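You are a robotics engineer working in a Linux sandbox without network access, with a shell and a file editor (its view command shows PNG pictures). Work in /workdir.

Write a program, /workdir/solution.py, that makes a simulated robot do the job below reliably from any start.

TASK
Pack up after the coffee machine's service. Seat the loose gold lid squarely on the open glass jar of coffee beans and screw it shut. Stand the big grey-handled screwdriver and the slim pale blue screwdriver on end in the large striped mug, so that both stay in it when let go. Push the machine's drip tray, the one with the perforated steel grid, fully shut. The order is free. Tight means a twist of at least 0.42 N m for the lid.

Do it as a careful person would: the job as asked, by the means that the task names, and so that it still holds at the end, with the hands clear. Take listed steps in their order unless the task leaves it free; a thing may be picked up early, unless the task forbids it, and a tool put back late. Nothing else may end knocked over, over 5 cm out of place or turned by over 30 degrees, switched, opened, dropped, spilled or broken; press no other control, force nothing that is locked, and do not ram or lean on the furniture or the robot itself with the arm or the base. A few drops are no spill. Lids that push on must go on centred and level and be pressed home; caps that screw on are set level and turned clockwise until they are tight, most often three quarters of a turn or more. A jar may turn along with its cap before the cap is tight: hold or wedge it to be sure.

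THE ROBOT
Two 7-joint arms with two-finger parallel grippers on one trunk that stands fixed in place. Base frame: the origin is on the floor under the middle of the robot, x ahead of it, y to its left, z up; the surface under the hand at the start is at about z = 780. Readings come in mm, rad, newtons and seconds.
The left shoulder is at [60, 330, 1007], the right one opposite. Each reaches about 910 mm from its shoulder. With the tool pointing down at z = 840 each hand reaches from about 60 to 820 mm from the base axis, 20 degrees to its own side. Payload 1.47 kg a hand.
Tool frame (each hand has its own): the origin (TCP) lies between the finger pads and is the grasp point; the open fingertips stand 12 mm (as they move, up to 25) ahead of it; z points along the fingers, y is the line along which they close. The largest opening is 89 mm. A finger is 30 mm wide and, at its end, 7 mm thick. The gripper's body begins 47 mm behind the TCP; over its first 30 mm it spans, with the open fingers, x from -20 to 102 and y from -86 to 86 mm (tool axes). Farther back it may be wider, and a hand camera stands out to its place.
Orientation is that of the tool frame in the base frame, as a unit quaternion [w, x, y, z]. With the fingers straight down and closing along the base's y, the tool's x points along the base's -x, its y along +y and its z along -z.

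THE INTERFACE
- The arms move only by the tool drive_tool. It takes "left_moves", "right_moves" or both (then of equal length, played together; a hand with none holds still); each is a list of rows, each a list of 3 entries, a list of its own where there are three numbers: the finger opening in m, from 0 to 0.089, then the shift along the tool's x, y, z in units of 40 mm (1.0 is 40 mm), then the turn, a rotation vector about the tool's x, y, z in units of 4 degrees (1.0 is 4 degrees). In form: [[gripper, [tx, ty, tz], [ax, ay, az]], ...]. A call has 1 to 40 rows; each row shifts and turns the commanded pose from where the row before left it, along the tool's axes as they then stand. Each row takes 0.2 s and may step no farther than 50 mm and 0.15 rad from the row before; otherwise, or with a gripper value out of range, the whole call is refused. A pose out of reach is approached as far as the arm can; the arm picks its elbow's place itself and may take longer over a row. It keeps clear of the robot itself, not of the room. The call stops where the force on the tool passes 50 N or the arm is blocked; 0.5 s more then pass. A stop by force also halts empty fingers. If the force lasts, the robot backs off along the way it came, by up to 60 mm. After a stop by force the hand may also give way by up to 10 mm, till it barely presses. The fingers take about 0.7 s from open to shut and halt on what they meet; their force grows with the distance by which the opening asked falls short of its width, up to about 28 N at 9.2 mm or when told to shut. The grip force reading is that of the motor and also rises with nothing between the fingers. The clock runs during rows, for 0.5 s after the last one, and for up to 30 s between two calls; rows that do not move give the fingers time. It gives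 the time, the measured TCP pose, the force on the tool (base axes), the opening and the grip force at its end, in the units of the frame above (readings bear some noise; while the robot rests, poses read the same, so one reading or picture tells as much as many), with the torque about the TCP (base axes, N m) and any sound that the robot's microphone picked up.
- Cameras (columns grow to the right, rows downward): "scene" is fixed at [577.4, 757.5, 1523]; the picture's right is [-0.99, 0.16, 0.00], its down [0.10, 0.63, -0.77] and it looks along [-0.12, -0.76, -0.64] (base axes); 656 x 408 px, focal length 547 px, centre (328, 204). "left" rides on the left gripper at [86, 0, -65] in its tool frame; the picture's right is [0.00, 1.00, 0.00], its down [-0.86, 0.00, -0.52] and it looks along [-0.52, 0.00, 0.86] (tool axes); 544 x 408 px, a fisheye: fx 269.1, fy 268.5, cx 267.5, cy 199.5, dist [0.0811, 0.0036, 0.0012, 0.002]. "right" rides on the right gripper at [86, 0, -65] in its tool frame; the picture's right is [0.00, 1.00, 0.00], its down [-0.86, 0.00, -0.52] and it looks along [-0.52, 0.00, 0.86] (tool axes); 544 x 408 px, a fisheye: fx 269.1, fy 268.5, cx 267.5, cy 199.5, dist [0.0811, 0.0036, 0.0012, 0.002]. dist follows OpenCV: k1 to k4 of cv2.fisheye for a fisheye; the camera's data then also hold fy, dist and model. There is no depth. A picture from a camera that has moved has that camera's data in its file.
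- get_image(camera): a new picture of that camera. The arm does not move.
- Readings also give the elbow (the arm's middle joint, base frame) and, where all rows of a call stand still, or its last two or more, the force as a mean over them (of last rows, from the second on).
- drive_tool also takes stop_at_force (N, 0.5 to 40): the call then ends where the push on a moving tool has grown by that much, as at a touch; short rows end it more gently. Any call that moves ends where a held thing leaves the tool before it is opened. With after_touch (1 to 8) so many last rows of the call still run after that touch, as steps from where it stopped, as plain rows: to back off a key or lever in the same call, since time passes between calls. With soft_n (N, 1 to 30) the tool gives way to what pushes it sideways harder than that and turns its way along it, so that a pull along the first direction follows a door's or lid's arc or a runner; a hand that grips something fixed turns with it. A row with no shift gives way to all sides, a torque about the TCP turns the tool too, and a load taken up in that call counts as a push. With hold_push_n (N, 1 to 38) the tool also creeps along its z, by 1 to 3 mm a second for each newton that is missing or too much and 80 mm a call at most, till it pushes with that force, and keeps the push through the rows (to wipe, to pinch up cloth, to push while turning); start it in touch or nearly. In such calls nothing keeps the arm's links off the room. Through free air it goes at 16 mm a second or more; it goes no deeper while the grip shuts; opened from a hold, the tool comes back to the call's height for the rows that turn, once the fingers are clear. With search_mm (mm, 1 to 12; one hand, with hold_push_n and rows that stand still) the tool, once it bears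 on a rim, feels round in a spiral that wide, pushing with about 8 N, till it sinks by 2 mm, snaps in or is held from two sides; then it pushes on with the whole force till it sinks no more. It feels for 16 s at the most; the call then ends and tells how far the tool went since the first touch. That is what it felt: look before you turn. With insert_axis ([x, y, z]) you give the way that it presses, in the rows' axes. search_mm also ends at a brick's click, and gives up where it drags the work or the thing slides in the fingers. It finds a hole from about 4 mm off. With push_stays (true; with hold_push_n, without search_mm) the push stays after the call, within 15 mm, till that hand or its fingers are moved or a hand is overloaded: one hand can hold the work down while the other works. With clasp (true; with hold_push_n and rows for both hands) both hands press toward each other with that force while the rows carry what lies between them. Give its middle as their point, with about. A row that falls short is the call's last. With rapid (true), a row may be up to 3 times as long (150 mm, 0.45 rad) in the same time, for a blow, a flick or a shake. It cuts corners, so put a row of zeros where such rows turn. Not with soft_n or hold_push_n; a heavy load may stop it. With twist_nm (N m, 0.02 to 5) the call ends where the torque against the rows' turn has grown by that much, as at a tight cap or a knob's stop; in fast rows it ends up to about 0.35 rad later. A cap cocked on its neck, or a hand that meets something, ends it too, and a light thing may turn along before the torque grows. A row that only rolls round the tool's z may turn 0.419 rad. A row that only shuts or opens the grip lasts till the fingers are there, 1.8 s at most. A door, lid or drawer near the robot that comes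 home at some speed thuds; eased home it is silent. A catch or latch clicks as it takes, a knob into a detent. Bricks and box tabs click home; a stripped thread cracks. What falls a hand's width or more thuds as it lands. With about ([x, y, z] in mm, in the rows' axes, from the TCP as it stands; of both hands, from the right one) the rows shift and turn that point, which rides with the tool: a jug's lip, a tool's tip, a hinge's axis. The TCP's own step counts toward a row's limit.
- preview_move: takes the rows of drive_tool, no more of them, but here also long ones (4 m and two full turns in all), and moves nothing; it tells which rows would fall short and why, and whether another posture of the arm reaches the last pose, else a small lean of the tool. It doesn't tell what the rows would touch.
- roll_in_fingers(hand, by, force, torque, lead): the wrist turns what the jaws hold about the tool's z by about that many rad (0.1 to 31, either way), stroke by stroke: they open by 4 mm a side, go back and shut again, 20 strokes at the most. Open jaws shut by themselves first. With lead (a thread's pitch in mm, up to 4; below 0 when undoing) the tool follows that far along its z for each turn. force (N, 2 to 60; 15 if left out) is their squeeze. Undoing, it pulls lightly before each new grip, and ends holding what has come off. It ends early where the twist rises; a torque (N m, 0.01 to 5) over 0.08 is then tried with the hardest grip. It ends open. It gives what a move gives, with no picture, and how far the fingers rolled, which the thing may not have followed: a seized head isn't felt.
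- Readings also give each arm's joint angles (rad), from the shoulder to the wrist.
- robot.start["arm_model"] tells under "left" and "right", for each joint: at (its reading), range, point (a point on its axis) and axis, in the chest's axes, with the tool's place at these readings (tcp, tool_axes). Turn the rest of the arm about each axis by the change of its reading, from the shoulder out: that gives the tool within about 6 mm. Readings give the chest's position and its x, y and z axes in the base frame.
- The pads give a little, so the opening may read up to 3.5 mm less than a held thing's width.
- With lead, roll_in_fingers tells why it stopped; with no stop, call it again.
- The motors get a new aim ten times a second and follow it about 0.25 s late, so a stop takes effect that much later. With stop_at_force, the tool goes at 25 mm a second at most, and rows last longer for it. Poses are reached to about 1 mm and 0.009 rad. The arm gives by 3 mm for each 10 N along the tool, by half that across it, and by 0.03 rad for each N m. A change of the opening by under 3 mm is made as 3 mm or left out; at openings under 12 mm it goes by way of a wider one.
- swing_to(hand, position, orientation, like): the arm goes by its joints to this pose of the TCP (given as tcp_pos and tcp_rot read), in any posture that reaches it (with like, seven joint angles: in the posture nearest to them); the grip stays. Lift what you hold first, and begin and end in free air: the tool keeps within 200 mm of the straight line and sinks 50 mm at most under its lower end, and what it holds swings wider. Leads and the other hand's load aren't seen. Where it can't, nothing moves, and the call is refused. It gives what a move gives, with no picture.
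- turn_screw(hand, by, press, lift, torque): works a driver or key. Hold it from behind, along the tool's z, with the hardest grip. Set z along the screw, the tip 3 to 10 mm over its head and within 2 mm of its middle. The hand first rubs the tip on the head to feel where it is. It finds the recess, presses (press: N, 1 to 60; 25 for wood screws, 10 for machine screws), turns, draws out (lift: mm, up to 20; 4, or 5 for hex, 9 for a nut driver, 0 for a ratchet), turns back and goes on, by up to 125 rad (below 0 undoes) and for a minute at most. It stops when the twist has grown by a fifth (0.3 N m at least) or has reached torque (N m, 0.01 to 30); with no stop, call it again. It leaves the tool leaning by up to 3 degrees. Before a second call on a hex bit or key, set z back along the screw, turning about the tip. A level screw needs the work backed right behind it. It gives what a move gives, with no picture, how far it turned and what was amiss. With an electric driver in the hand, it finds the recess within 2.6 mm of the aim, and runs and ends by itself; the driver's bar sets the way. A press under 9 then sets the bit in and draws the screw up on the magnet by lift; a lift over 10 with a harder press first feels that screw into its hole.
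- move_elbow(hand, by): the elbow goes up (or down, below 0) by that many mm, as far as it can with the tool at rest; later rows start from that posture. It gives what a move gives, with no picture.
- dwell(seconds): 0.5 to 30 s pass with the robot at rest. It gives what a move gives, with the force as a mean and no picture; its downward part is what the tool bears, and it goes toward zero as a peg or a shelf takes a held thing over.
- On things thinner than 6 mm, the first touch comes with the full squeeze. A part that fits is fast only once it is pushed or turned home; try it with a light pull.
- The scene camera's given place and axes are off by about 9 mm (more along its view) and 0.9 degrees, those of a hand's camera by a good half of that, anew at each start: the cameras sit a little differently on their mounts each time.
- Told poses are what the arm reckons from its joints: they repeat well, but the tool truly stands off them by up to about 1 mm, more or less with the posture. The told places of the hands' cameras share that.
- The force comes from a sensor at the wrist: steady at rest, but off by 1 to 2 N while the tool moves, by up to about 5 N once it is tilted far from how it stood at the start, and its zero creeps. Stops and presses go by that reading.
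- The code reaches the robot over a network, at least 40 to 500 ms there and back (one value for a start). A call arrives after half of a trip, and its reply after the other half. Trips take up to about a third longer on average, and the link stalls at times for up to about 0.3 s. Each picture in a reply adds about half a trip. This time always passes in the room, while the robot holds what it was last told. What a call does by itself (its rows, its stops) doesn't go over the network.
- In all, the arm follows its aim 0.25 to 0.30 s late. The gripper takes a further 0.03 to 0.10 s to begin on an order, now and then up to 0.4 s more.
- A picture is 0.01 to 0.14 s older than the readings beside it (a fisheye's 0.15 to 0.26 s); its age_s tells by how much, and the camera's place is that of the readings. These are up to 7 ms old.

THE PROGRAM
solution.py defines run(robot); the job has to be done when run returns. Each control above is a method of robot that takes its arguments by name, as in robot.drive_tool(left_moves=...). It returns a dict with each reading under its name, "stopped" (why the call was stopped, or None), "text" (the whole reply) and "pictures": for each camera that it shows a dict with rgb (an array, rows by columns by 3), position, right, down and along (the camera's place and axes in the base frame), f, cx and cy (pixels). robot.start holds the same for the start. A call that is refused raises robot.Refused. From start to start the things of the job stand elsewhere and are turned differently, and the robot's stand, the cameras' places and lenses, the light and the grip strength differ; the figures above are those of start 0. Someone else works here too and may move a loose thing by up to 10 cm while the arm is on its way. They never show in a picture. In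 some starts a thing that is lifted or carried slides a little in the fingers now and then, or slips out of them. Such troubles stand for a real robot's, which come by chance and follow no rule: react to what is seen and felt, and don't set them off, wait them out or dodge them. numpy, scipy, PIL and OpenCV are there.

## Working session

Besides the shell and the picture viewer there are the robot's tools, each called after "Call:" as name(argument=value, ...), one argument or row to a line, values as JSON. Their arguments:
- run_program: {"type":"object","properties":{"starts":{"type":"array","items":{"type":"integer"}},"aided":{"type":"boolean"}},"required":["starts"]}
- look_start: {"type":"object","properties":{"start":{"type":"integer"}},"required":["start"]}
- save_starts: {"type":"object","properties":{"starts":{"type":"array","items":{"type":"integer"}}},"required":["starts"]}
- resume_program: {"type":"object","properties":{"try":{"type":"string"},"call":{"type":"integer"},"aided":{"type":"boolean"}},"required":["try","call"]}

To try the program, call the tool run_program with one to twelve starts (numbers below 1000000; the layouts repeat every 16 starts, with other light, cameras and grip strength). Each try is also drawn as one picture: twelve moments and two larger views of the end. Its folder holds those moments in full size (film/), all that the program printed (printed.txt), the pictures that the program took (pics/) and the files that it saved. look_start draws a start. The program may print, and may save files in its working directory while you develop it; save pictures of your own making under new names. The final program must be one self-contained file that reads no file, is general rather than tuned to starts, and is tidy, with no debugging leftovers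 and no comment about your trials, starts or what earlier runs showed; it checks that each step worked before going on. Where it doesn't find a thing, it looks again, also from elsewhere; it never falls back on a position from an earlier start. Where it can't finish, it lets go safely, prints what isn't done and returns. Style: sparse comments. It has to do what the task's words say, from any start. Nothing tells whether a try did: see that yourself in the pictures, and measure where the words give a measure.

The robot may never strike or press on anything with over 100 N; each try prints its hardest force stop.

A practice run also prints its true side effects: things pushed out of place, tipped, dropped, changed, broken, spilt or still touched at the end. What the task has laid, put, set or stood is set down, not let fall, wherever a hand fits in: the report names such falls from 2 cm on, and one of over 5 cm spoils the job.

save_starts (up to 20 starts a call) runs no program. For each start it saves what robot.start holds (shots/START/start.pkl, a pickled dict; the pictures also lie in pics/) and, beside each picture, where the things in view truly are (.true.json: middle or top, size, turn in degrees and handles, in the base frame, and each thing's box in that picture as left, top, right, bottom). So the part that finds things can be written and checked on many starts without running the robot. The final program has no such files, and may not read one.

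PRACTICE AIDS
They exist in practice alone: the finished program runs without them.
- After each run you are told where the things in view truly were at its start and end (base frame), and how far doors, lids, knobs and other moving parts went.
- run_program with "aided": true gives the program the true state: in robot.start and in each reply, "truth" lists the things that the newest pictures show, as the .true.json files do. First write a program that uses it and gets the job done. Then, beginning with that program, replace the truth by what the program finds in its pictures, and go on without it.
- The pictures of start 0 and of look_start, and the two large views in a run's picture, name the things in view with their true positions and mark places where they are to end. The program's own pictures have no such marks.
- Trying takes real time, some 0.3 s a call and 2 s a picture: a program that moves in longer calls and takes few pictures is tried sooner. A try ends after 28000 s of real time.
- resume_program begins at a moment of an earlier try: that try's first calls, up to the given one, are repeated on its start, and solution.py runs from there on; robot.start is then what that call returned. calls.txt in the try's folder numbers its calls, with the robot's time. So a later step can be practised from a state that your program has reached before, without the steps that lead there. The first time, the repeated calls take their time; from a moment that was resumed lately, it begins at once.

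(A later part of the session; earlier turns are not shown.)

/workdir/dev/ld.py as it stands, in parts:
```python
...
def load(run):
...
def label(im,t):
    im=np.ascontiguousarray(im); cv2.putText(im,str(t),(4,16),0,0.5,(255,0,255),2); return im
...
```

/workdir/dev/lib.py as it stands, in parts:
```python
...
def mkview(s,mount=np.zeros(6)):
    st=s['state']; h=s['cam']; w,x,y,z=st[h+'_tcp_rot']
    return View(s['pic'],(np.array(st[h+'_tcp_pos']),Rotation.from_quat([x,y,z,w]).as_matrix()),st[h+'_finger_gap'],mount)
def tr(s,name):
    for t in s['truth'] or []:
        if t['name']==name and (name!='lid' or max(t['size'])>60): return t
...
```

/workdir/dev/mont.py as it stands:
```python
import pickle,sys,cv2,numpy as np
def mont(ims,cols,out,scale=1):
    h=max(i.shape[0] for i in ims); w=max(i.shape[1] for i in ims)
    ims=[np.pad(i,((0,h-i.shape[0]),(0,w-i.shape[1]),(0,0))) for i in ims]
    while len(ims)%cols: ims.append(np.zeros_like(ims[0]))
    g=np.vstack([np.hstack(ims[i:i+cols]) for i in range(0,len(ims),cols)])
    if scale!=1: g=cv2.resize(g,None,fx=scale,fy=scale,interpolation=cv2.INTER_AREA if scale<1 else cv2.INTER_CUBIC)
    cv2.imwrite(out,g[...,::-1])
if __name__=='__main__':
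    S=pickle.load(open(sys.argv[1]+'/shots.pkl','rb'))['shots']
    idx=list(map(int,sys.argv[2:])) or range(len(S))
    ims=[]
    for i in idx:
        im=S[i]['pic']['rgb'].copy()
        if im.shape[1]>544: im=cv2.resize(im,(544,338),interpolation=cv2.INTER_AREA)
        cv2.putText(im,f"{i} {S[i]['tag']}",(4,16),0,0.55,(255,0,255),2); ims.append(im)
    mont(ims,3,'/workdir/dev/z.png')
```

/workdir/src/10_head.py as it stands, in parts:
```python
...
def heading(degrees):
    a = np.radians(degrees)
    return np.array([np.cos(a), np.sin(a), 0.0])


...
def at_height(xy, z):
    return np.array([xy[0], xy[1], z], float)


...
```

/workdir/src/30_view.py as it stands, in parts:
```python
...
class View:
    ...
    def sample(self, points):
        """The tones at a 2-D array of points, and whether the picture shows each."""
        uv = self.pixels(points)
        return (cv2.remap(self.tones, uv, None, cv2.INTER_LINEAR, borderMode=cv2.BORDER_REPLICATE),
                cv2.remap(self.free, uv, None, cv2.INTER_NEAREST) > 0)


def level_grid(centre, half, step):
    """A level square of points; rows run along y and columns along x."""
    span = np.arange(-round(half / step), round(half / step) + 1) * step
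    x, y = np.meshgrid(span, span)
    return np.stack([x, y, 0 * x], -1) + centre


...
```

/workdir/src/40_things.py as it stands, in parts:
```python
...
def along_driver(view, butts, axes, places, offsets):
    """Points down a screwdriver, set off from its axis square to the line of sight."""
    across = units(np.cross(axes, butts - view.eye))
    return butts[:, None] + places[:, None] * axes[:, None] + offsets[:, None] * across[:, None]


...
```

```bash
cd /workdir && cat src/30_view.py src/40_things.py src/90_debug.py
```

```text
# ---------------------------------------------------------------- pictures

LIGHT, YELLOW, WARM = range(3)
TONES = np.array([[1 / 3, 1 / 3, 1 / 3], [-0.58, 1.0, -0.42], [1.0, 0.0, -1.0]], np.float32)


class View:
    """A hand camera's picture as three tones; wood and grey things both have no yellow.

    A mount is the camera's true pose against its told one: mm, then turns in 1/500 rad.
    """

    def __init__(self, picture, hand, gap, mount):
        self.tones = np.log(blur(picture["rgb"], 0.5) + 12) @ TONES.T
        self.focus = np.float32([picture["f"], picture["fy"]])
        self.middle = np.float32([picture["cx"], picture["cy"]])
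        self.dist = np.r_[picture["dist"][::-1], 1.0].astype(np.float32)
        axes = np.column_stack([picture[k] for k in ("right", "down", "along")])
        self.told = np.array(picture["position"], float), Rotation.from_matrix(axes).as_matrix()
        self.hand, self.gap = hand, gap
        self.remount(mount)

    def pose(self, mount):
        return self.told[0] + self.told[1] @ mount[:3], self.told[1] @ turn(mount[3:] / 500)

    def remount(self, mount):
        self.eye, self.axes = self.pose(mount)
        self.free = np.pad(np.ones(np.array(self.tones.shape[:2]) - 6, np.uint8), 3)
        for box in hand_boxes(self.gap)[:9]:
            self.hide(box_points(box, 15.0) @ self.hand[1].T + self.hand[0])

    def hide(self, points):
        cv2.fillConvexPoly(self.free, cv2.convexHull(self.pixels(points).astype(np.int32)), 0)

    def pixels(self, points):
        c = ((points - self.eye) @ self.axes).astype(np.float32)
        off = np.hypot(c[..., 0], c[..., 1]) + 1e-6
        angle = np.minimum(np.arctan2(off, c[..., 2]), 1.5)
        scale = angle * np.polyval(self.dist, angle ** 2) / off
        return self.middle + self.focus * c[..., :2] * scale[..., None]

    def sample(self, points):
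        """The tones at a 2-D array of points, and whether the picture shows each."""
        uv = self.pixels(points)
        return (cv2.remap(self.tones, uv, None, cv2.INTER_LINEAR, borderMode=cv2.BORDER_REPLICATE),
                cv2.remap(self.free, uv, None, cv2.INTER_NEAREST) > 0)


def level_grid(centre, half, step):
    """A level square of points; rows run along y and columns along x."""
    span = np.arange(-round(half / step), round(half / step) + 1) * step
    x, y = np.meshgrid(span, span)
    return np.stack([x, y, 0 * x], -1) + centre


def blur(image, sigma):
    return cv2.GaussianBlur(np.asarray(image, np.float32), (0, 0), sigma)


def grain(view, grid):
    """The bench's texture seen from straight above, evened out in brightness and contrast."""
    tones, shown = view.sample(grid)
    detail = blur(tones[..., LIGHT], 0.7) - blur(tones[..., LIGHT], 4.0)
    sight = view.eye - grid
    steep = sight[..., 2] > 0.55 * np.linalg.norm(sight, axis=-1)
    return detail / np.sqrt(blur(detail ** 2, 6.0) + 2e-4), shown & steep


def peak(score):
    """Where a score map peaks (column, row), to a fraction, and its curvature there."""
    _, _, _, (c, r) = cv2.minMaxLoc(score)
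    if not (0 < r < score.shape[0] - 1 and 0 < c < score.shape[1] - 1):
        return None
    s = score[r - 1:r + 2, c - 1:c + 2].astype(float)
    mixed = (s[0, 2] + s[2, 0] - s[0, 0] - s[2, 2]) / 4
    bend = np.array([[2 * s[1, 1] - s[1, 0] - s[1, 2], mixed], [mixed, 2 * s[1, 1] - s[0, 1] - s[2, 1]]])
    if np.linalg.eigvalsh(bend)[0] < 0.004:
        return None
    return np.array([c, r]) + np.linalg.solve(bend, [(s[1, 2] - s[1, 0]) / 2, (s[2, 1] - s[0, 1]) / 2]), bend


def matches(first, second, grid, reach):
    """Bench spots in two grain pictures that show the same, with a weight matrix for each."""
    (a, a_shown), (b, b_shown), half = first, second, 18
    step = grid[0, 1, 0] - grid[0, 0, 0]
    usable = cv2.erode((a_shown & b_shown).astype(np.uint8), np.ones((2 * half + 1,) * 2, np.uint8))
    found, wide = [], half + reach
    for r in range(wide, len(grid) - wide, 22):
        for c in range(wide, len(grid) - wide, 22):
            if usable[r, c]:
                score = cv2.matchTemplate(b[r - wide:r + wide + 1, c - wide:c + wide + 1],
                                          a[r - half:r + half + 1, c - half:c + half + 1], cv2.TM_CCOEFF_NORMED)
                top = peak(score) if score.max() > 0.6 else None
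                if top:
                    shift = np.r_[(top[0] - reach) * step, 0]
                    found.append((grid[r, c], grid[r, c] + shift, np.linalg.cholesky(top[1] / 0.1).T))
    return found


def calibrate(views, centre):
    """The camera's mount that makes the views agree on the wood grain round a spot on the bench."""
    mount, grid = np.zeros(6), level_grid(centre, 330, 1.25)
    for view in views:
        view.remount(mount)
    for reach in (24, 4):
        grains = [grain(view, grid) for view in views]
        links = []
        for i, j in combinations(range(len(views)), 2):
            found = matches(grains[i], grains[j], grid, reach)
            if found:
                a, b, weight = map(np.array, zip(*found))
                links.append((i, j, (a - views[i].eye) @ views[i].axes, (b - views[j].eye) @ views[j].axes, weight))

        def misses(x):
            poses = [view.pose(x) for view in views]

            def spots(k, rays):
                rays = rays @ poses[k][1].T
                return poses[k][0][:2] + rays[:, :2] * ((centre[2] - poses[k][0][2]) / rays[:, 2:])
            return np.concatenate([x / 8] + [
                np.einsum("nij,nj->ni", weight, spots(i, a) - spots(j, b)).ravel() for i, j, a, b, weight in links])

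        for scale in (5.0, 0.7):
            fit = least_squares(misses, mount, loss="cauchy", f_scale=scale)
            mount = fit.x
        for view in views:
            view.remount(mount)
    dbg("calibration", mount, np.median(np.abs(fit.fun[6:])), len(fit.fun) // 2)
    return mount, int(np.sum(np.abs(fit.fun[6:]) < 1.0)) // 2


# ---------------------------------------------------------------- what the things look like

LID_RADIUS, LID_HEIGHT = 35.3, 15.0
JAR_RADIUS, JAR_HEIGHT, RING_RADIUS, RING_HEIGHT = 42.0, 118.0, 33.4, 103.5
MUG_RADIUS, MUG_HEIGHT, MUG_FLOOR = 40.0, 91.0, 5.0
GRID_HEIGHT = 34.0

# profile: (distance from the butt, radius) along the handle
Driver = namedtuple("Driver", "name length shaft profile")
BLUE = Driver("blue screwdriver", 130.0, 1.9, np.array([(3, 7.0), (8, 7.7), (42, 7.7), (56, 6.3), (64, 7.0), (69, 6.0)]))
GREY = Driver("grey screwdriver", 219.0, 4.0, np.array([(4, 10.5), (12, 11.7), (55, 11.5), (88, 7.5), (96, 8.2), (103, 7.0)]))


def ramp(value, low, high):
    return np.clip((value - low) / (high - low), 0.0, 1.0)


def circle(radius, count, height=0.0, span=360.0):
    angles = np.radians((np.arange(count) + 0.5) * span / count - span / 2)
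    return np.column_stack([radius * np.cos(angles), radius * np.sin(angles), np.full(count, height)])


def units(vectors):
    return vectors / np.linalg.norm(vectors, axis=-1, keepdims=True)


def placed(points, origins, xs, zs=UP):
    """Points given in a thing's own axes, for many poses of the thing."""
    ys = units(np.cross(zs, xs))
    return origins[:, None] + points @ np.stack([xs, ys, np.cross(xs, ys)], 1)


def golden(tones):
    return np.maximum(ramp(tones[..., YELLOW], 0.03, 0.11), 0.7 * ramp(tones[..., LIGHT], 5.46, 5.54))


def neutral(tones):
    return ramp(tones[..., WARM], 0.3, 0.05)


def bluish(tones):
    return ramp(tones[..., WARM], 0.0, -0.09)


def light(tones):
    return tones[..., LIGHT]


def excess(view, tone, here, there):
    """By how much a tone is stronger at some points than at others, and where both are shown."""
    (a, a_shown), (b, b_shown) = view.sample(here), view.sample(there)
    return np.clip(tone(a) - tone(b), -1.0, 1.0), a_shown & b_shown


def edges(view, inside, outside):
    """How sharply the picture changes across an outline."""
    (a, a_shown), (b, b_shown) = view.sample(inside), view.sample(outside)
    change = np.linalg.norm((a - b) * np.float32([1.0, 3.0, 1.2]), axis=-1)
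    return np.sqrt(np.minimum(change, 1.0)), a_shown & b_shown


def joined(*signs):
    return tuple(np.hstack(part) for part in zip(*signs))


# Each of the following takes many poses of a thing and gives evidence for each of them.

def lid_signs(view, tops):
    return excess(view, golden, tops[:, None] + np.vstack([circle(30, 16), circle(15, 8)]),
                  tops[:, None] + np.vstack([circle(42, 16), circle(47, 8)]))


def lid_outline(view, tops, normals=UP):
    xs = units(np.cross(normals, np.cross(view.eye - tops, normals)))
    return edges(view, *(placed(circle(LID_RADIUS + d, 90), tops, xs, normals) for d in (-0.6, 0.6)))


def jar_signs(view, rings):
    ring = rings[:, None] + circle(RING_RADIUS, 20)
    return joined(*(excess(view, golden, ring, rings[:, None] + circle(RING_RADIUS + d, 20)) for d in (-7, 7)))


def jar_outline(view, rings):
    """The gold ring under the jar's thread is a wire 4 mm thick: it has two edges."""
    wire = rings[:, None] + circle(RING_RADIUS, 72)
    across = units(np.cross(np.cross(UP, circle(1, 72)), wire - view.eye))
    return joined(*(edges(view, wire + side * 1.4 * across, wire + side * 2.6 * across) for side in (-1, 1)))


def mug_signs(view, rims):
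    """A pale mouth, and on the side that faces the camera a yellow band between pale ones."""
    xs = units((view.eye - rims) * [1, 1, 0] + 1e-6)
    band, above, below = (placed(circle(MUG_RADIUS, 6, z - MUG_HEIGHT, 110), rims, xs) for z in (51, 70, 30))
    stripes, shown = joined(excess(view, golden, band, above), excess(view, golden, band, below))
    facing = np.linalg.norm((view.eye - rims)[:, :2], axis=1) > MUG_RADIUS + 0.25 * (view.eye - rims)[:, 2]
    mouth = rims[:, None] + circle(33, 10)
    pale, pale_shown = view.sample(mouth)
    return joined((stripes, shown & facing[:, None]), (neutral(pale) * ramp(light(pale), 3.8, 4.4) - 0.3, pale_shown),
                  mug_lip(view, rims))


def mug_lip(view, rims):
    lip, outside = rims[:, None] + circle(37, 12), rims[:, None] + circle(46, 12)
    return excess(view, lambda tones: neutral(tones) * ramp(light(tones), 4.3, 5.1), lip, outside)


def mug_outline(view, rims):
    return edges(view, *(rims[:, None] + circle(MUG_RADIUS + d, 72) for d in (-1.0, 1.0)))


def along_driver(view, butts, axes, places, offsets):
    """Points down a screwdriver, set off from its axis square to the line of sight."""
    across = units(np.cross(axes, butts - view.eye))
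    return butts[:, None] + places[:, None] * axes[:, None] + offsets[:, None] * across[:, None]


def driver_signs(driver, view, butts, axes):
    neck = driver.profile[-1, 0]
    handle, shaft = np.linspace(6, neck - 5, 7), np.linspace(neck + 10, driver.length - 8, 4)
    radii, signs = np.interp(handle, *driver.profile.T), []
    tone = bluish if driver is BLUE else neutral

    def points(places, offsets):
        return along_driver(view, butts, axes, places, offsets + 0 * places)
    for side in (-1, 1):
        signs.append(excess(view, tone, points(handle, side * 0.45 * radii), points(handle, side * (radii + 5))))
        signs.append(excess(view, neutral, points(shaft, 0), points(shaft, side * (driver.shaft + 4))))
    signs.append(excess(view, tone, points(np.full(3, 7.0), 0), points(np.array([-12.0, -17.0, -22.0]), 0)))
    return joined(*signs)


def driver_outline(driver, view, butts, axes):
    neck = driver.profile[-1, 0]
    handle, shaft = np.linspace(4, neck - 1, 30), np.linspace(neck + 3, driver.length - 10, 20)
    places, radii = np.r_[handle, shaft], np.r_[np.interp(handle, *driver.profile.T), 0 * shaft + driver.shaft]
    signs = [edges(view, *(along_driver(view, butts, axes, places, side * (radii + d)) for d in (-0.7, 0.7)))
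             for side in (-1, 1)]
    return joined(*signs)


def tray_signs(view, fronts, axes):
    """The steel grid: two big dark holes behind the middle of its bowed front."""
    holes = np.repeat([(29.0, -15.5, 0), (29.0, 15.5, 0)], 8, axis=0)
    rings = np.tile(circle(1, 8), (2, 1))
    y, x = np.linspace(-95, 95, 8), np.array([35.0, 55.0, 75.0, 95.0])
    bow = np.column_stack([4 + 16 * (y / 108) ** 2, y, 0 * y])
    sides = np.column_stack([np.r_[x, x], np.repeat([-1.0, 1.0], 4), np.zeros(8)])
    steel = np.vstack([holes + 13 * rings, bow + [4, 0, 0], sides * [1, 104, 1]])
    dark = np.vstack([holes + 5 * rings, bow - [5, 0, 0], sides * [1, 112, 1]])
    return excess(view, light, placed(steel, fronts, axes), placed(dark, fronts, axes))


# ---------------------------------------------------------------- finding them

def lattice(*axes):
    return np.stack(np.meshgrid(*axes), -1).reshape(-1, len(axes))


def scorer(views, signs, least=0.6):
    """Mean evidence over the views for each pose, less where little of the thing is shown."""
    def score(poses):
        found = [signs(view, poses) for view in views]
        values, shown = joined(*found)
        floor = least * found[0][1].shape[1] * np.sqrt(len(views))
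        return (values * shown).sum(1) / np.maximum(shown.sum(1), floor)
    return lambda poses: np.concatenate([score(poses[k:k + 8000]) for k in range(0, len(poses), 8000)])


def climb(score, start, steps):
    """The best pose on ever finer lattices round the start, and its score."""
    moves = lattice(*(np.arange(-2, 3) * step if step else [0.0] for step in steps))
    for scale in (1.0, 0.6, 0.3, 0.12):
        poses = start + scale * moves
        scores = score(poses)
        start = poses[np.argmax(scores)]
    return start, float(scores.max())


def search(score, centre, reach, step, headings=None):
    """The best pose (x, y, z, and a heading if any) within reach of the centre, and its score."""
    span = np.arange(-reach, reach + 1, step)
    axes = [centre[0] + span, centre[1] + span, [centre[2]]]
    steps = [step / 2, step / 2, 0]
    if headings is not None:
        axes.append(headings)
        steps.append((headings[1] - headings[0]) / 2)
    poses = lattice(*axes)
    return max((climb(score, pose, steps) for pose in poses[np.argsort(-score(poses))[:6]]), key=lambda fit: fit[1])


def level(signs):
    """Evidence for a long thing that lies level, from poses (x, y, z, heading)."""
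    def lying(view, poses):
        angles = np.radians(poses[:, 3])
        return signs(view, poses[:, :3], np.column_stack([np.cos(angles), np.sin(angles), 0 * angles]))
    return lying




# ---- development only
import pickle, time, traceback
class Recorder:
    def __init__(s, robot):
        s.r = robot; s.start = robot.start; s.Refused = robot.Refused; s.shots = []; s.T = {}; s.last = robot.start; s.tag = ''
        s.seen = {}; s.log = open('log.txt', 'w'); s.note(robot.start); s.n = 0
    def note(s, r):
        for t in r.get('truth') or []:
            if t['name'] == 'lid' and max(t['size']) < 60: t['name'] = 'cap'
            s.T[t['name']] = t
    def watch(s, r):
        w, x, y, z = s.last['left_tcp_rot']; R = Rotation.from_quat([x, y, z, w]).as_matrix(); p = np.array(s.last['left_tcp_pos'])
        for t in r.get('truth') or []:
            n = t['name']; c = np.array(t['centre'])
            if n not in ('lid', 'blue screwdriver', 'grey screwdriver', 'bean jar', 'striped mug'): continue
            if s.last['left_grip_force'] > 15 and np.linalg.norm(c - p) < 90 and n in ('lid', 'blue screwdriver', 'grey screwdriver'):
                print('   @ held', n, np.round(R.T @ (c - p), 1).tolist(), 'at', c.tolist(), t['yaw'], t['tilt'], file=s.log)
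            elif n in s.seen and np.linalg.norm(c - s.seen[n]) > 2.5:
                print('   @ moved', n, s.seen[n].tolist(), '->', c.tolist(), t['yaw'], t['tilt'], file=s.log)
            s.seen[n] = c
    def __getattr__(s, name):
        def call(**kw):
            r = getattr(s.r, name)(**kw); s.note(r); s.n += 1
            st = [f.name for f in traceback.extract_stack()[:-1] if f.filename == traceback.extract_stack()[-1].filename and f.name not in ('run', '_run', 'try_move', 'drive', '<genexpr>', '<listcomp>')]
            where = '/'.join(st[-3:])
            if name == 'get_image':
                cam = kw['camera']
                s.shots.append(dict(tag=where, n=s.n, cam=cam, pic=r['pictures'][cam], truth=r.get('truth'), state={k: v for k, v in s.last.items() if k not in ('pictures', 'truth', 'text')}))
                print(s.n, 'pic', len(s.shots) - 1, cam, where, file=s.log)
                s.watch(r)
            elif 'time_s' in r:
                s.last = r
                for h in ('left', 'right'):
                    if h + '_moves' in kw or kw.get('hand') == h:
                        extra = [l[:110] for l in r['text'].split('\n') if not l.startswith(('time_s', 'left_', 'right_', 'chest', 'left joints', 'right joints'))]
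                        print(s.n, r['time_s'], where, h[0], r[h + '_tcp_pos'], 'F', r[h + '_ft_force'], 'T', r[h + '_ft_torque'], 'gap', r[h + '_finger_gap'], r[h + '_grip_force'], 'q', np.round(r[h + '_joint angles'], 1).tolist(), *extra, file=s.log)
            s.log.flush()
            return r
        return call
def dbg(*a):
    print('   #', *[np.round(x, 2).tolist() if isinstance(x, (np.ndarray, float, np.floating)) else x for x in a], file=REC.log)
_run = run
def run(robot):
    global REC
    REC = Recorder(robot); t = time.process_time()
    try:
        _run(REC)
    finally:
        print('cpu', round(time.process_time() - t, 1))
        for sh in REC.shots: sh['pic'] = dict(sh['pic'], rgb=None)
        pickle.dump(dict(shots=REC.shots), open('shots.pkl', 'wb'))
```

```bash
cd /workdir && cat dev/aided.py dev/lib.py dev/ld.py
```

```text
Driver = namedtuple("Driver", "name length handle width grip")
BLUE = Driver("blue", 130., 72., 15., 14.)
GREY = Driver("grey", 219., 108., 22., 60.)
TABLE = 780.
def snap(robot,cam): return robot.get_image(camera=cam)
def truth(robot,name):
    for cam in ('left','scene','right'):
        r=snap(robot,cam)
        for t in r['truth']:
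            if t['name']==name:
                dbg(name,t['centre'],t.get('yaw'),t.get('tilt')); return t
    return robot.T[name]
def tray(robot,right):
    right.move([340,-190,1060],tool_axes(180)); snap(robot,'right')
    h=np.array(robot.T['drip tray']['handles'][0]); z=TABLE+40
    right.move([h[0]-50,h[1],960]); snap(robot,'right'); right.grip(0)
    right.move([h[0]-40,h[1],z],tool_axes(180,-10))
    right.feel([h[0]+30,h[1],z],14,tool_axes(180,-25),stride=5)
    right.feel([h[0]+150,h[1],z],14,stride=5)
    right.move(right.p-[40,0,0]); right.gap=OPEN
    right.move([h[0]-20,h[1],1000],tool_axes(180)); snap(robot,'right')
    right.move([330,-180,1060])
def survey(robot,left):
    for p,az,t in (([400,260,1040],180,-5),([420,220,1040],270,-5),([520,240,1020],360,25),([450,330,1030],440,5)):
        left.move(p,tool_axes(az,t)); snap(robot,'left')
def lid(robot,left,right):
    jar=np.array(truth(robot,'bean jar')['centre']); c=np.array(robot.T['lid']['centre'])
    az=bearing(c-jar); az=az if abs(wrap(az-165))>25 else 200
    R=tool_axes(az)
    left.move(at_height(c,TABLE+200),R); c=np.array(truth(robot,'lid')['centre'])
    left.move(at_height(c,TABLE+70)); c=np.array(truth(robot,'lid')['centre'])
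    left.settle(at_height(c,TABLE+30),R); left.feel(at_height(left.p,TABLE+20.5),5)
    left.grip(0); snap(robot,'left')
    left.move(at_height(c,TABLE+175),stride=25); snap(robot,'left')
    haz=bearing(jar-[60,-330,0])+20
    R=tool_axes(min(haz+45,105))
    left.move(at_height(jar-50*R[:,0],TABLE+175),R,stride=25); jar=np.array(truth(robot,'bean jar')['centre'])
    left.move(at_height(jar,TABLE+175),stride=25); jar=np.array(truth(robot,'bean jar')['centre']); truth(robot,'lid')
    for off in (5,4,3,2,0):
        left.settle(at_height(jar+off*R[:,0],TABLE+146),R); dbg('OFF',off); truth(robot,'lid')
        left.feel(at_height(left.p,TABLE+120),4,stride=2); truth(robot,'lid'); jar=np.array(truth(robot,'bean jar')['centre'])
        if left.p[2]<TABLE+132: break
        left.move(at_height(left.p,TABLE+146))
    seat=left.pose()[0]
    left.grip(82)
    H=tool_axes(haz,80); g=at_height(jar,TABLE+58)-6*H[:,2]
    right.move([350,-60,1040],tool_axes(90,80))
    pre=g-110*H[:,2]
    right.move(pre+60*UP,H); snap(robot,'right')
    right.move(pre); right.settle(g-45*H[:,2],H); snap(robot,'right')
    right.feel(right.p+45*H[:,2],5); right.grip(0); truth(robot,'bean jar'); snap(robot,'scene')
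    z=(np.zeros(3),np.zeros(3)); done=False
    for k in range(8):
        zero=left.read('ft_torque')[2]; left.grip(0)
        ok=left.drive([([0,0,0.05],[0,0,np.radians(5)])]*14+[z],twist_nm=0.2); truth(robot,'lid')
        if not ok:
            for j in range(16):
                left.drive([([0,0,0],[0,0,np.radians(2.5)]),z,z])
                if left.read('ft_torque')[2]-zero>0.62: done=True; break
        if done: break
        left.grip(82); left.move(left.pose()[0],R)
    snap(robot,'scene')
    left.grip(OPEN); right.grip(OPEN); left.move(left.p+80*UP); truth(robot,'lid')
    right.move(right.p-110*H[:,2],stride=15); right.move(right.p+60*UP); right.move([350,-60,1040],tool_axes(90,80)); right.move([300,-250,1060],tool_axes(180))
def driver(robot,left,d,lean_az,lean,offset):
    name=d.name+' screwdriver'; beta=30
    t=robot.T[name]; c=np.array(t['centre'])
    left.move(at_height(c-[110,0,0],TABLE+200),tool_axes(0,beta))
    def spot():
        t=truth(robot,name); u=-heading(t['yaw']); R=tool_axes(bearing(u),beta)
        g=at_height(np.array(t['centre'])+u*(d.grip-d.length/2),TABLE+1.5)
        p=g-R@[-15,0,tip_reach(d.width)]-u*4
        return u,R,p,at_height(g,TABLE+d.width/2-0.5)
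    u,R,p,g=spot(); left.gap=d.width+22
    left.move(p+60*UP,R); u,R,p,g=spot()
    left.settle(p+25*UP,R); snap(robot,'left'); left.feel(left.p-25*UP,4,stride=3); left.grip(0); snap(robot,'left')
    P,Rm=left.pose(); tip=Rm.T@(g+u*(d.length-d.grip)-P); ax=Rm.T@u
    left.move(left.p+30*UP,stride=10); snap(robot,'left'); left.move(left.p+130*UP,stride=25); truth(robot,name)
    m=robot.T['striped mug']; mug=np.array(m['centre'])-16.5*heading(m['yaw'])
    def hold(tippos,lean):
        down=-np.sin(np.radians(lean))*heading(lean_az)-np.cos(np.radians(lean))*UP
        back=heading(130); back=unit(back-down*(back@down))
        b_t=unit(np.array([0,0,-1.])-ax*(-ax[2]))
        R=np.column_stack([down,back,np.cross(down,back)])@np.column_stack([ax,b_t,np.cross(ax,b_t)]).T
        return tippos-R@tip,R
    side=heading(lean_az+90)*offset
    left.move(*hold(at_height(mug+[-30,120,0],TABLE+120),15),stride=25); m=truth(robot,'striped mug'); snap(robot,'scene'); mug=np.array(m['centre'])-16.5*heading(m['yaw'])
    left.move(*hold(at_height(mug+side,TABLE+120),15),stride=25); truth(robot,name); snap(robot,'scene')
    left.move(*hold(at_height(mug+side,TABLE+80),15),stride=15)
    back=27 if d is GREY else 15
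    p,R=hold(at_height(mug+side-back*heading(lean_az),TABLE+16),lean); left.feel(p,4,R)
    left.feel(left.p-18*UP,3,stride=2); dbg('tip',left.pose()[0]+left.pose()[1]@tip); truth(robot,name); snap(robot,'scene')
    left.grip(d.width+20); truth(robot,name)
    left.move(left.p-50*left.R[:,2],stride=12); left.move(left.p+60*UP); truth(robot,name); truth(robot,'striped mug'); snap(robot,'scene')
def run(robot):
    left,right=Arm(robot,'left'),Arm(robot,'right')
    tray(robot,right); survey(robot,left); lid(robot,left,right)
    driver(robot,left,BLUE,300,10,0)
    driver(robot,left,GREY,20,32,10)
    left.gap=OPEN
    left.move([450,200,1080],tool_axes(0,20)); snap(robot,'left'); snap(robot,'scene')
import sys,glob,time; sys.path.insert(0,'/workdir/dev')
from ld import *
for f in sorted(glob.glob('/workdir/src/[1-7]*.py')): exec(compile(open(f).read(),f,'exec'))
np.set_printoptions(precision=2,suppress=True,linewidth=160)
def mkview(s,mount=np.zeros(6)):
    st=s['state']; h=s['cam']; w,x,y,z=st[h+'_tcp_rot']
    return View(s['pic'],(np.array(st[h+'_tcp_pos']),Rotation.from_quat([x,y,z,w]).as_matrix()),st[h+'_finger_gap'],mount)
def tr(s,name):
    for t in s['truth'] or []:
        if t['name']==name and (name!='lid' or max(t['size'])>60): return t
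def u8(a): return np.clip(a,0,255).astype(np.uint8)
def dbg(*a): pass
import pickle,glob,cv2,numpy as np,sys
sys.path.insert(0,'/workdir/dev')
from mont import mont
def load(run):
    d=glob.glob(f'/workdir/runs/{run}')[0]
    S=pickle.load(open(d+'/shots.pkl','rb'))['shots']
    F=[f for f in sorted(glob.glob(d+'/pics/*.png'),key=lambda f:int(f.split('/')[-1].split('_')[0])) if '/000_' not in f]
    for s,f in zip(S,F[len(F)-len(S):]):
        assert s['cam'] in f.split('/')[-1]
        s['file']=f
        if s['pic']['rgb'] is None: s['pic']['rgb']=cv2.imread(f)[...,::-1].copy()
    return S
def label(im,t):
    im=np.ascontiguousarray(im); cv2.putText(im,str(t),(4,16),0,0.5,(255,0,255),2); return im
if __name__=='__main__':
    S=load(sys.argv[1]); idx=list(map(int,sys.argv[2:]))
    if not idx:
        for i,s in enumerate(S): print(i,s['n'],s['cam'],s['tag'])
    else:
        ims=[]
        for i in idx:
            im=S[i]['pic']['rgb'].copy()
            if im.shape[1]>544: im=cv2.resize(im,(544,338),interpolation=cv2.INTER_AREA)
            ims.append(label(im,f"{i} {S[i]['tag']}"))
        mont(ims,3,'/workdir/dev/z.png')
```

```bash
cd /workdir && cat dev/t.py dev/mont.py dev/calib_all.py && ls runs && python3 dev/ld.py 011_start4 && cat runs/011_start4/printed.txt | head -40
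```

```text
from lib import *
M=pickle.load(open('/workdir/dev/mounts.pkl','rb'))
def second(score,c,reach,step,truth,excl,h=None):
    def sc(p): return score(p)-9*((np.hypot(p[:,0]-truth[0],p[:,1]-truth[1])<excl)&(np.abs(wrap(p[:,3]-truth[3]))<25))
    return search(sc,c,reach,step,h)
H=np.arange(0,360,6.)
for run in M:
    S=load(run); sp=[s for s in S if 'spot' in s['tag']]
    if len(sp)<4: continue
    out=[run[4:]]; t0=time.process_time()
    for d,ss,z in ((BLUE,sp[:2],787.3),(GREY,sp[2:],790.5)):
        for s in ss:
            t=tr(s,d.name); u=-heading(t['yaw']); c=np.r_[at_height(t['centre'],z)-u*d.length/2,bearing(u)]
            v=mkview(s,M[run]); sc=scorer([v],level(partial(driver_signs,d)))
            p,a=search(sc,c[:3]+[11,-9,0],120,6,H); b=second(sc,c,120,6,c,25,H)[1]
            p2,e=climb(scorer([v],level(partial(driver_outline,d))),p,[2,1.5,0,1.5]); 
            f=lambda p:np.r_[(p-c)[:2],wrap(p[3]-c[3])].round(1)
            out+=['|',round(a,2),round(b,2),f(p),f(p2),round(e,2)]
    print(*out,round(time.process_time()-t0))
import pickle,sys,cv2,numpy as np
def mont(ims,cols,out,scale=1):
    h=max(i.shape[0] for i in ims); w=max(i.shape[1] for i in ims)
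    ims=[np.pad(i,((0,h-i.shape[0]),(0,w-i.shape[1]),(0,0))) for i in ims]
    while len(ims)%cols: ims.append(np.zeros_like(ims[0]))
    g=np.vstack([np.hstack(ims[i:i+cols]) for i in range(0,len(ims),cols)])
    if scale!=1: g=cv2.resize(g,None,fx=scale,fy=scale,interpolation=cv2.INTER_AREA if scale<1 else cv2.INTER_CUBIC)
    cv2.imwrite(out,g[...,::-1])
if __name__=='__main__':
    S=pickle.load(open(sys.argv[1]+'/shots.pkl','rb'))['shots']
    idx=list(map(int,sys.argv[2:])) or range(len(S))
    ims=[]
    for i in idx:
        im=S[i]['pic']['rgb'].copy()
        if im.shape[1]>544: im=cv2.resize(im,(544,338),interpolation=cv2.INTER_AREA)
        cv2.putText(im,f"{i} {S[i]['tag']}",(4,16),0,0.55,(255,0,255),2); ims.append(im)
    mont(ims,3,'/workdir/dev/z.png')
from lib import *
import os
M=pickle.load(open('/workdir/dev/mounts.pkl','rb'))
for d in sorted(glob.glob('/workdir/runs/01[01]_*')):
    run=os.path.basename(d)
    if run in M: continue
    S=load(run); V=[mkview(s) for s in S if 'survey' in s['tag']]
    r=calibrate(V,np.array([480,260,780.])); print(run,r); M[run]=r[0]
pickle.dump(M,open('/workdir/dev/mounts.pkl','wb'))
002_start0
003_start0
004_start0
005_start0
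006_start0
007_start0
008_start0
009_start0
010_start1
010_start10
010_start2
010_start3
010_start5
010_start6
011_start12
011_start13
011_start14
011_start15
011_start4
011_start7
011_start8
011_start9
012_start9
0 2 right tray/snap
1 4 right tray/snap
2 11 right tray/snap
3 14 left survey/snap
4 16 left survey/snap
5 18 left survey/snap
6 20 left survey/snap
7 21 left lid/truth/snap
8 23 left lid/truth/snap
9 25 left lid/truth/snap
10 29 left lid/snap
11 31 left lid/snap
12 33 left lid/truth/snap
13 35 left lid/truth/snap
14 36 left lid/truth/snap
15 38 left lid/truth/snap
16 40 left lid/truth/snap
17 41 left lid/truth/snap
18 45 left lid/truth/snap
19 47 left lid/truth/snap
20 48 left lid/truth/snap
21 51 left lid/truth/snap
22 53 left lid/truth/snap
23 54 left lid/truth/snap
24 57 left lid/truth/snap
25 59 left lid/truth/snap
26 60 left lid/truth/snap
27 65 left lid/truth/snap
28 67 left lid/truth/snap
29 68 left lid/truth/snap
30 72 right lid/snap
31 75 right lid/snap
32 78 left lid/truth/snap
33 79 scene lid/snap
34 82 left lid/truth/snap
35 87 left lid/truth/snap
36 92 left lid/truth/snap
37 97 left lid/truth/snap
38 104 scene lid/snap
39 108 left lid/truth/snap
cpu 1.0
Traceback (most recent call last):
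  File "solution.py", line 365, in run
    _run(REC)
    ~~~~^^^^^
  File "solution.py", line 312, in run
    tray(robot,right); survey(robot,left); lid(robot,left,right)
                                           ~~~^^^^^^^^^^^^^^^^^^
  File "solution.py", line 279, in lid
    right.move(right.p-110*H[:,2],stride=15); right.move(right.p+60*UP); right.move([350,-60,1040],tool_axes(90,80)); right.move([300,-250,1060],tool_axes(180))
                                                                                                                      ~~~~~~~~~~^^^^^^^^^^^^^^^^^^^^^^^^^^^^^^^^
  File "solution.py", line 196, in move
    raise Trouble(f"the {self.name} hand was stopped on its way to {np.round(p)}")
<run_path>.Trouble: the right hand was stopped on its way to [ 300 -250 1060]
```

View /workdir/start0/pics/000_scene.png

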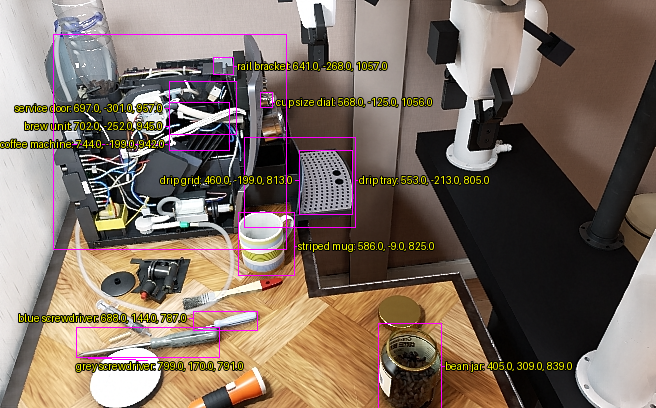

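```bash
cd /workdir/dev && cat > t2.py <<'E'
from lib import *
M=pickle.load(open('/workdir/dev/mounts.pkl','rb'))
ims=[]
for run in list(M):
    S=load(run); sp=[i for i,s in enumerate(S) if 'spot' in s['tag']]
    print(run,len(S),sp)
S=load('010_start2')
idx=[i for i,s in enumerate(S) if 'driver' in s['tag'] and s['cam']=='left']
for i in idx: print(i,S[i]['tag'],S[i]['state']['left_tcp_pos'])
mont([label(S[i]['pic']['rgb'].copy(),i) for i in idx[:18]],3,'z.png',0.9)
E
python3 t2.py
```

```text
008_start0 65 [31, 32, 47, 48]
010_start1 59 [25, 26, 41, 42]
010_start2 59 [25, 26, 41, 42]
010_start3 59 [25, 26, 41, 42]
010_start5 59 [25, 26, 41, 42]
010_start6 23 []
010_start10 59 [25, 26, 41, 42]
011_start12 30 []
011_start13 30 []
011_start14 71 [37, 38, 53, 54]
011_start15 74 [40, 41, 56, 57]
011_start4 40 []
011_start7 74 [40, 41, 56, 57]
011_start8 30 []
011_start9 74 [40, 41, 56, 57]
27 driver/snap [634.3, 86.6, 835.5]
28 driver/snap [634.2, 86.5, 810.5]
29 driver/snap [634.1, 86.6, 841.0]
30 driver/truth/snap [634.4, 86.5, 971.0]
31 driver/truth/snap [572.1, 60.2, 1021.8]
33 driver/truth/snap [601.2, -60.8, 1020.5]
35 driver/truth/snap [587.2, -38.0, 906.8]
37 driver/truth/snap [587.2, -38.0, 906.8]
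38 driver/truth/snap [562.5, -9.3, 998.8]
39 driver/truth/snap [562.5, -9.3, 998.8]
43 driver/snap [745.6, 118.6, 836.0]
44 driver/snap [745.7, 118.0, 810.8]
45 driver/snap [746.2, 117.9, 840.8]
46 driver/truth/snap [745.5, 117.7, 971.0]
47 driver/truth/snap [597.0, 100.0, 1058.8]
49 driver/truth/snap [623.2, -11.0, 1058.7]
51 driver/truth/snap [641.2, -4.5, 925.8]
53 driver/truth/snap [641.2, -4.6, 925.9]
54 driver/truth/snap [629.5, 34.9, 1013.8]
55 driver/truth/snap [629.5, 34.9, 1013.8]
```

View /workdir/dev/z.png

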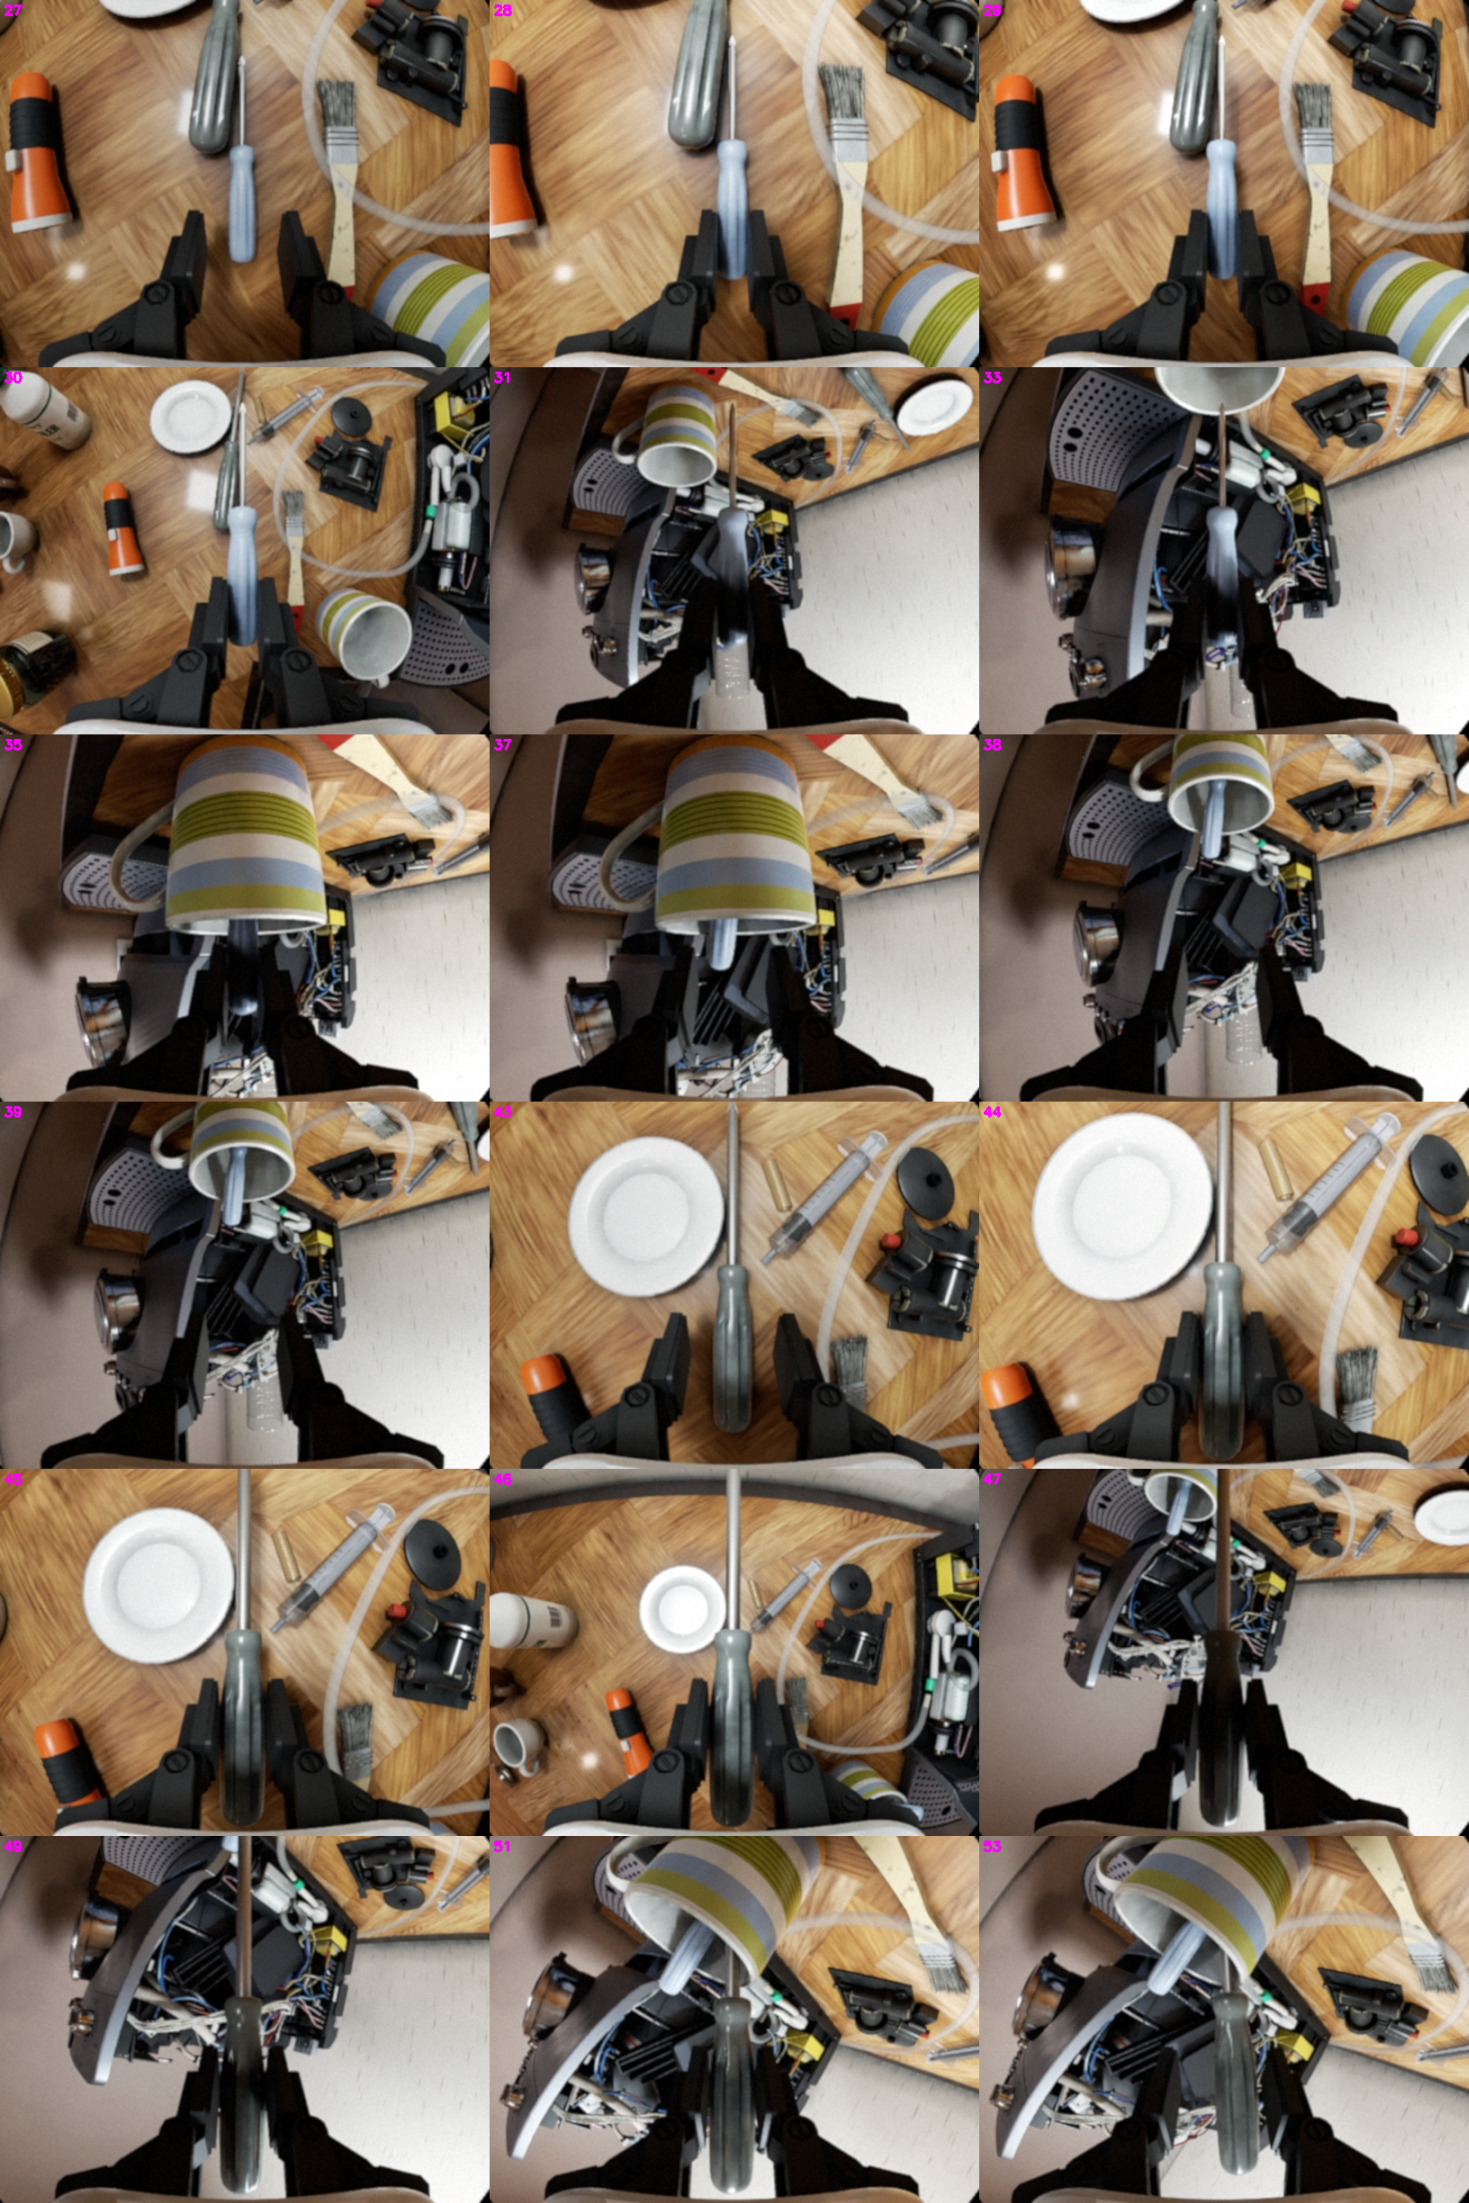

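```bash
cd /workdir/dev && cat > t2.py <<'E'
from lib import *
M=pickle.load(open('/workdir/dev/mounts.pkl','rb'))
for run in M:
    S=load(run); sp=[s for s in S if 'spot' in s['tag']]; sv=[s for s in S if 'survey' in s['tag']]
    for s in [sv[2]]+sp[:1]:
        v=mkview(s,M[run]); out=[run[4:],s['tag'][:6]]
        T,sh=v.sample(level_grid(np.array([700,250,780.]),150,5)); w=np.median(T[sh],0); out+=['wood',w]
        for d,z in ((BLUE,787.3),(GREY,790.5)):
            t=tr(s,d.name)
            if not t: continue
            u=-heading(t['yaw']); b=at_height(t['centre'],z)-u*d.length/2
            pl=np.linspace(8,d.profile[-1,0]-8,12); r=np.interp(pl,*d.profile.T)
            P=np.hstack([along_driver(v,b[None],u[None],pl,k*r) for k in(-.5,0,.5)])
            T,sh=v.sample(P); out+=[d.name[:4],np.median(T[0],0)]
            pl=np.linspace(d.profile[-1,0]+8,d.length-8,12)
            T,sh=v.sample(along_driver(v,b[None],u[None],pl,0*pl)); out+=[np.median(T[0],0)[[0,2]]]
        print(*out)
E
python3 t2.py
```

```text
start0 survey wood [ 4.97 -0.    0.45] blue [ 5.32  0.01 -0.11] [5.09 0.08] grey [ 4.92  0.05 -0.05] [4.56 0.32]
start0 spot/t wood [ 4.89 -0.    0.47] blue [ 5.27  0.01 -0.1 ] [5.14 0.06] grey [ 5.    0.04 -0.05] [5.09 0.07]
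start1 survey wood [5.16 0.   0.41] blue [ 5.5   0.01 -0.1 ] [5.3  0.11] grey [ 5.23  0.04 -0.04] [5.11 0.04]
start1 spot/t wood [ 4.93 -0.    0.53] blue [ 5.37  0.02 -0.14] [5.13 0.08] grey [ 5.09  0.04 -0.05] [5.15 0.08]
start2 survey wood [ 5.06 -0.    0.45] blue [ 5.43  0.01 -0.11] [5.24 0.1 ] grey [ 5.11  0.04 -0.04] [4.57 0.27]
start2 spot/t wood [ 4.8  -0.    0.59] blue [ 5.28  0.02 -0.15] [5.05 0.08] grey [ 4.98  0.04 -0.05] [5.02 0.1 ]
start3 survey wood [4.95 0.01 0.4 ] blue [ 5.27  0.02 -0.14] [5.06 0.08] grey [ 4.94  0.05 -0.06] [ 5.11 -0.  ]
start3 spot/t wood [4.93 0.01 0.42] blue [ 5.31  0.02 -0.13] [5.13 0.05] grey [ 5.04  0.05 -0.06] [5.12 0.03]
start5 survey wood [5.11 0.01 0.45] blue [ 5.46  0.02 -0.13] [5.19 0.17] grey [ 5.09  0.06 -0.05] [4.12 0.24]
start5 spot/t wood [4.98 0.01 0.48] blue [ 5.38  0.02 -0.13] [5.25 0.05] grey [ 5.06  0.05 -0.05] [5.15 0.08]
start6 survey wood [5.08 0.   0.38] blue [ 5.39  0.02 -0.14] [5.2  0.08] grey [ 5.03  0.05 -0.03] [5.11 0.08]
start10 survey wood [5.03 0.01 0.47] blue [ 5.38  0.02 -0.09] [4.85 0.42] grey [ 5.06  0.05 -0.02] [5.08 0.09]
start10 spot/t wood [4.84 0.01 0.56] blue [ 5.19  0.02 -0.13] [4.69 0.3 ] grey [ 4.72  0.05 -0.02] [4.51 0.37]
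start12 survey wood [4.96 0.01 0.42] blue [ 5.29  0.01 -0.12] [4.93 0.08] grey [ 4.94  0.04 -0.04] [4.68 0.25]
start13 survey wood [ 5.07 -0.01  0.43] blue [ 5.52  0.02 -0.14] [5.1  0.01] grey [ 5.18  0.04 -0.09] [4.95 0.17]
start14 survey wood [ 4.99 -0.01  0.41] blue [ 5.33  0.01 -0.11] [5.21 0.11] grey [ 4.96  0.03 -0.06] [5.07 0.03]
start14 spot/t wood [ 4.96 -0.01  0.53] blue [ 5.39  0.01 -0.15] [4.93 0.16] grey [ 5.08  0.03 -0.07] [5.14 0.07]
start15 survey wood [ 5.   -0.01  0.46] blue [ 5.38  0.01 -0.12] [5.26 0.13] grey [ 5.    0.04 -0.05] [4.65 0.33]
start15 spot/t wood [4.97 0.   0.55] blue [ 5.43  0.01 -0.12] [5.25 0.08] grey [ 5.15  0.03 -0.05] [5.27 0.06]
start4 survey wood [5.1  0.   0.33] blue [ 5.44  0.02 -0.18] [5.2  0.09] grey [ 5.09  0.04 -0.09] [5.13 0.03]
start7 survey wood [ 5.24 -0.    0.42] blue [ 5.54  0.01 -0.08] [5.25 0.11] grey [ 5.19  0.03 -0.02] [4.94 0.23]
start7 spot/t wood [ 5.05 -0.01  0.48] blue [ 5.44  0.01 -0.12] [5.24 0.05] grey [ 5.15  0.03 -0.03] [5.14 0.14]
start8 survey wood [5.14 0.02 0.36] blue [ 5.46  0.02 -0.14] [5.09 0.06] grey [ 5.09  0.06 -0.07] [ 5.14 -0.07]
start9 survey wood [ 5.09 -0.    0.37] blue [ 5.42  0.01 -0.13] [4.57 0.08] grey [ 5.13  0.03 -0.08] [4.53 0.2 ]
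start9 spot/t wood [ 4.91 -0.01  0.47] blue [ 5.31  0.02 -0.18] [ 4.94 -0.  ] grey [ 5.    0.04 -0.11] [4.98 0.06]
```

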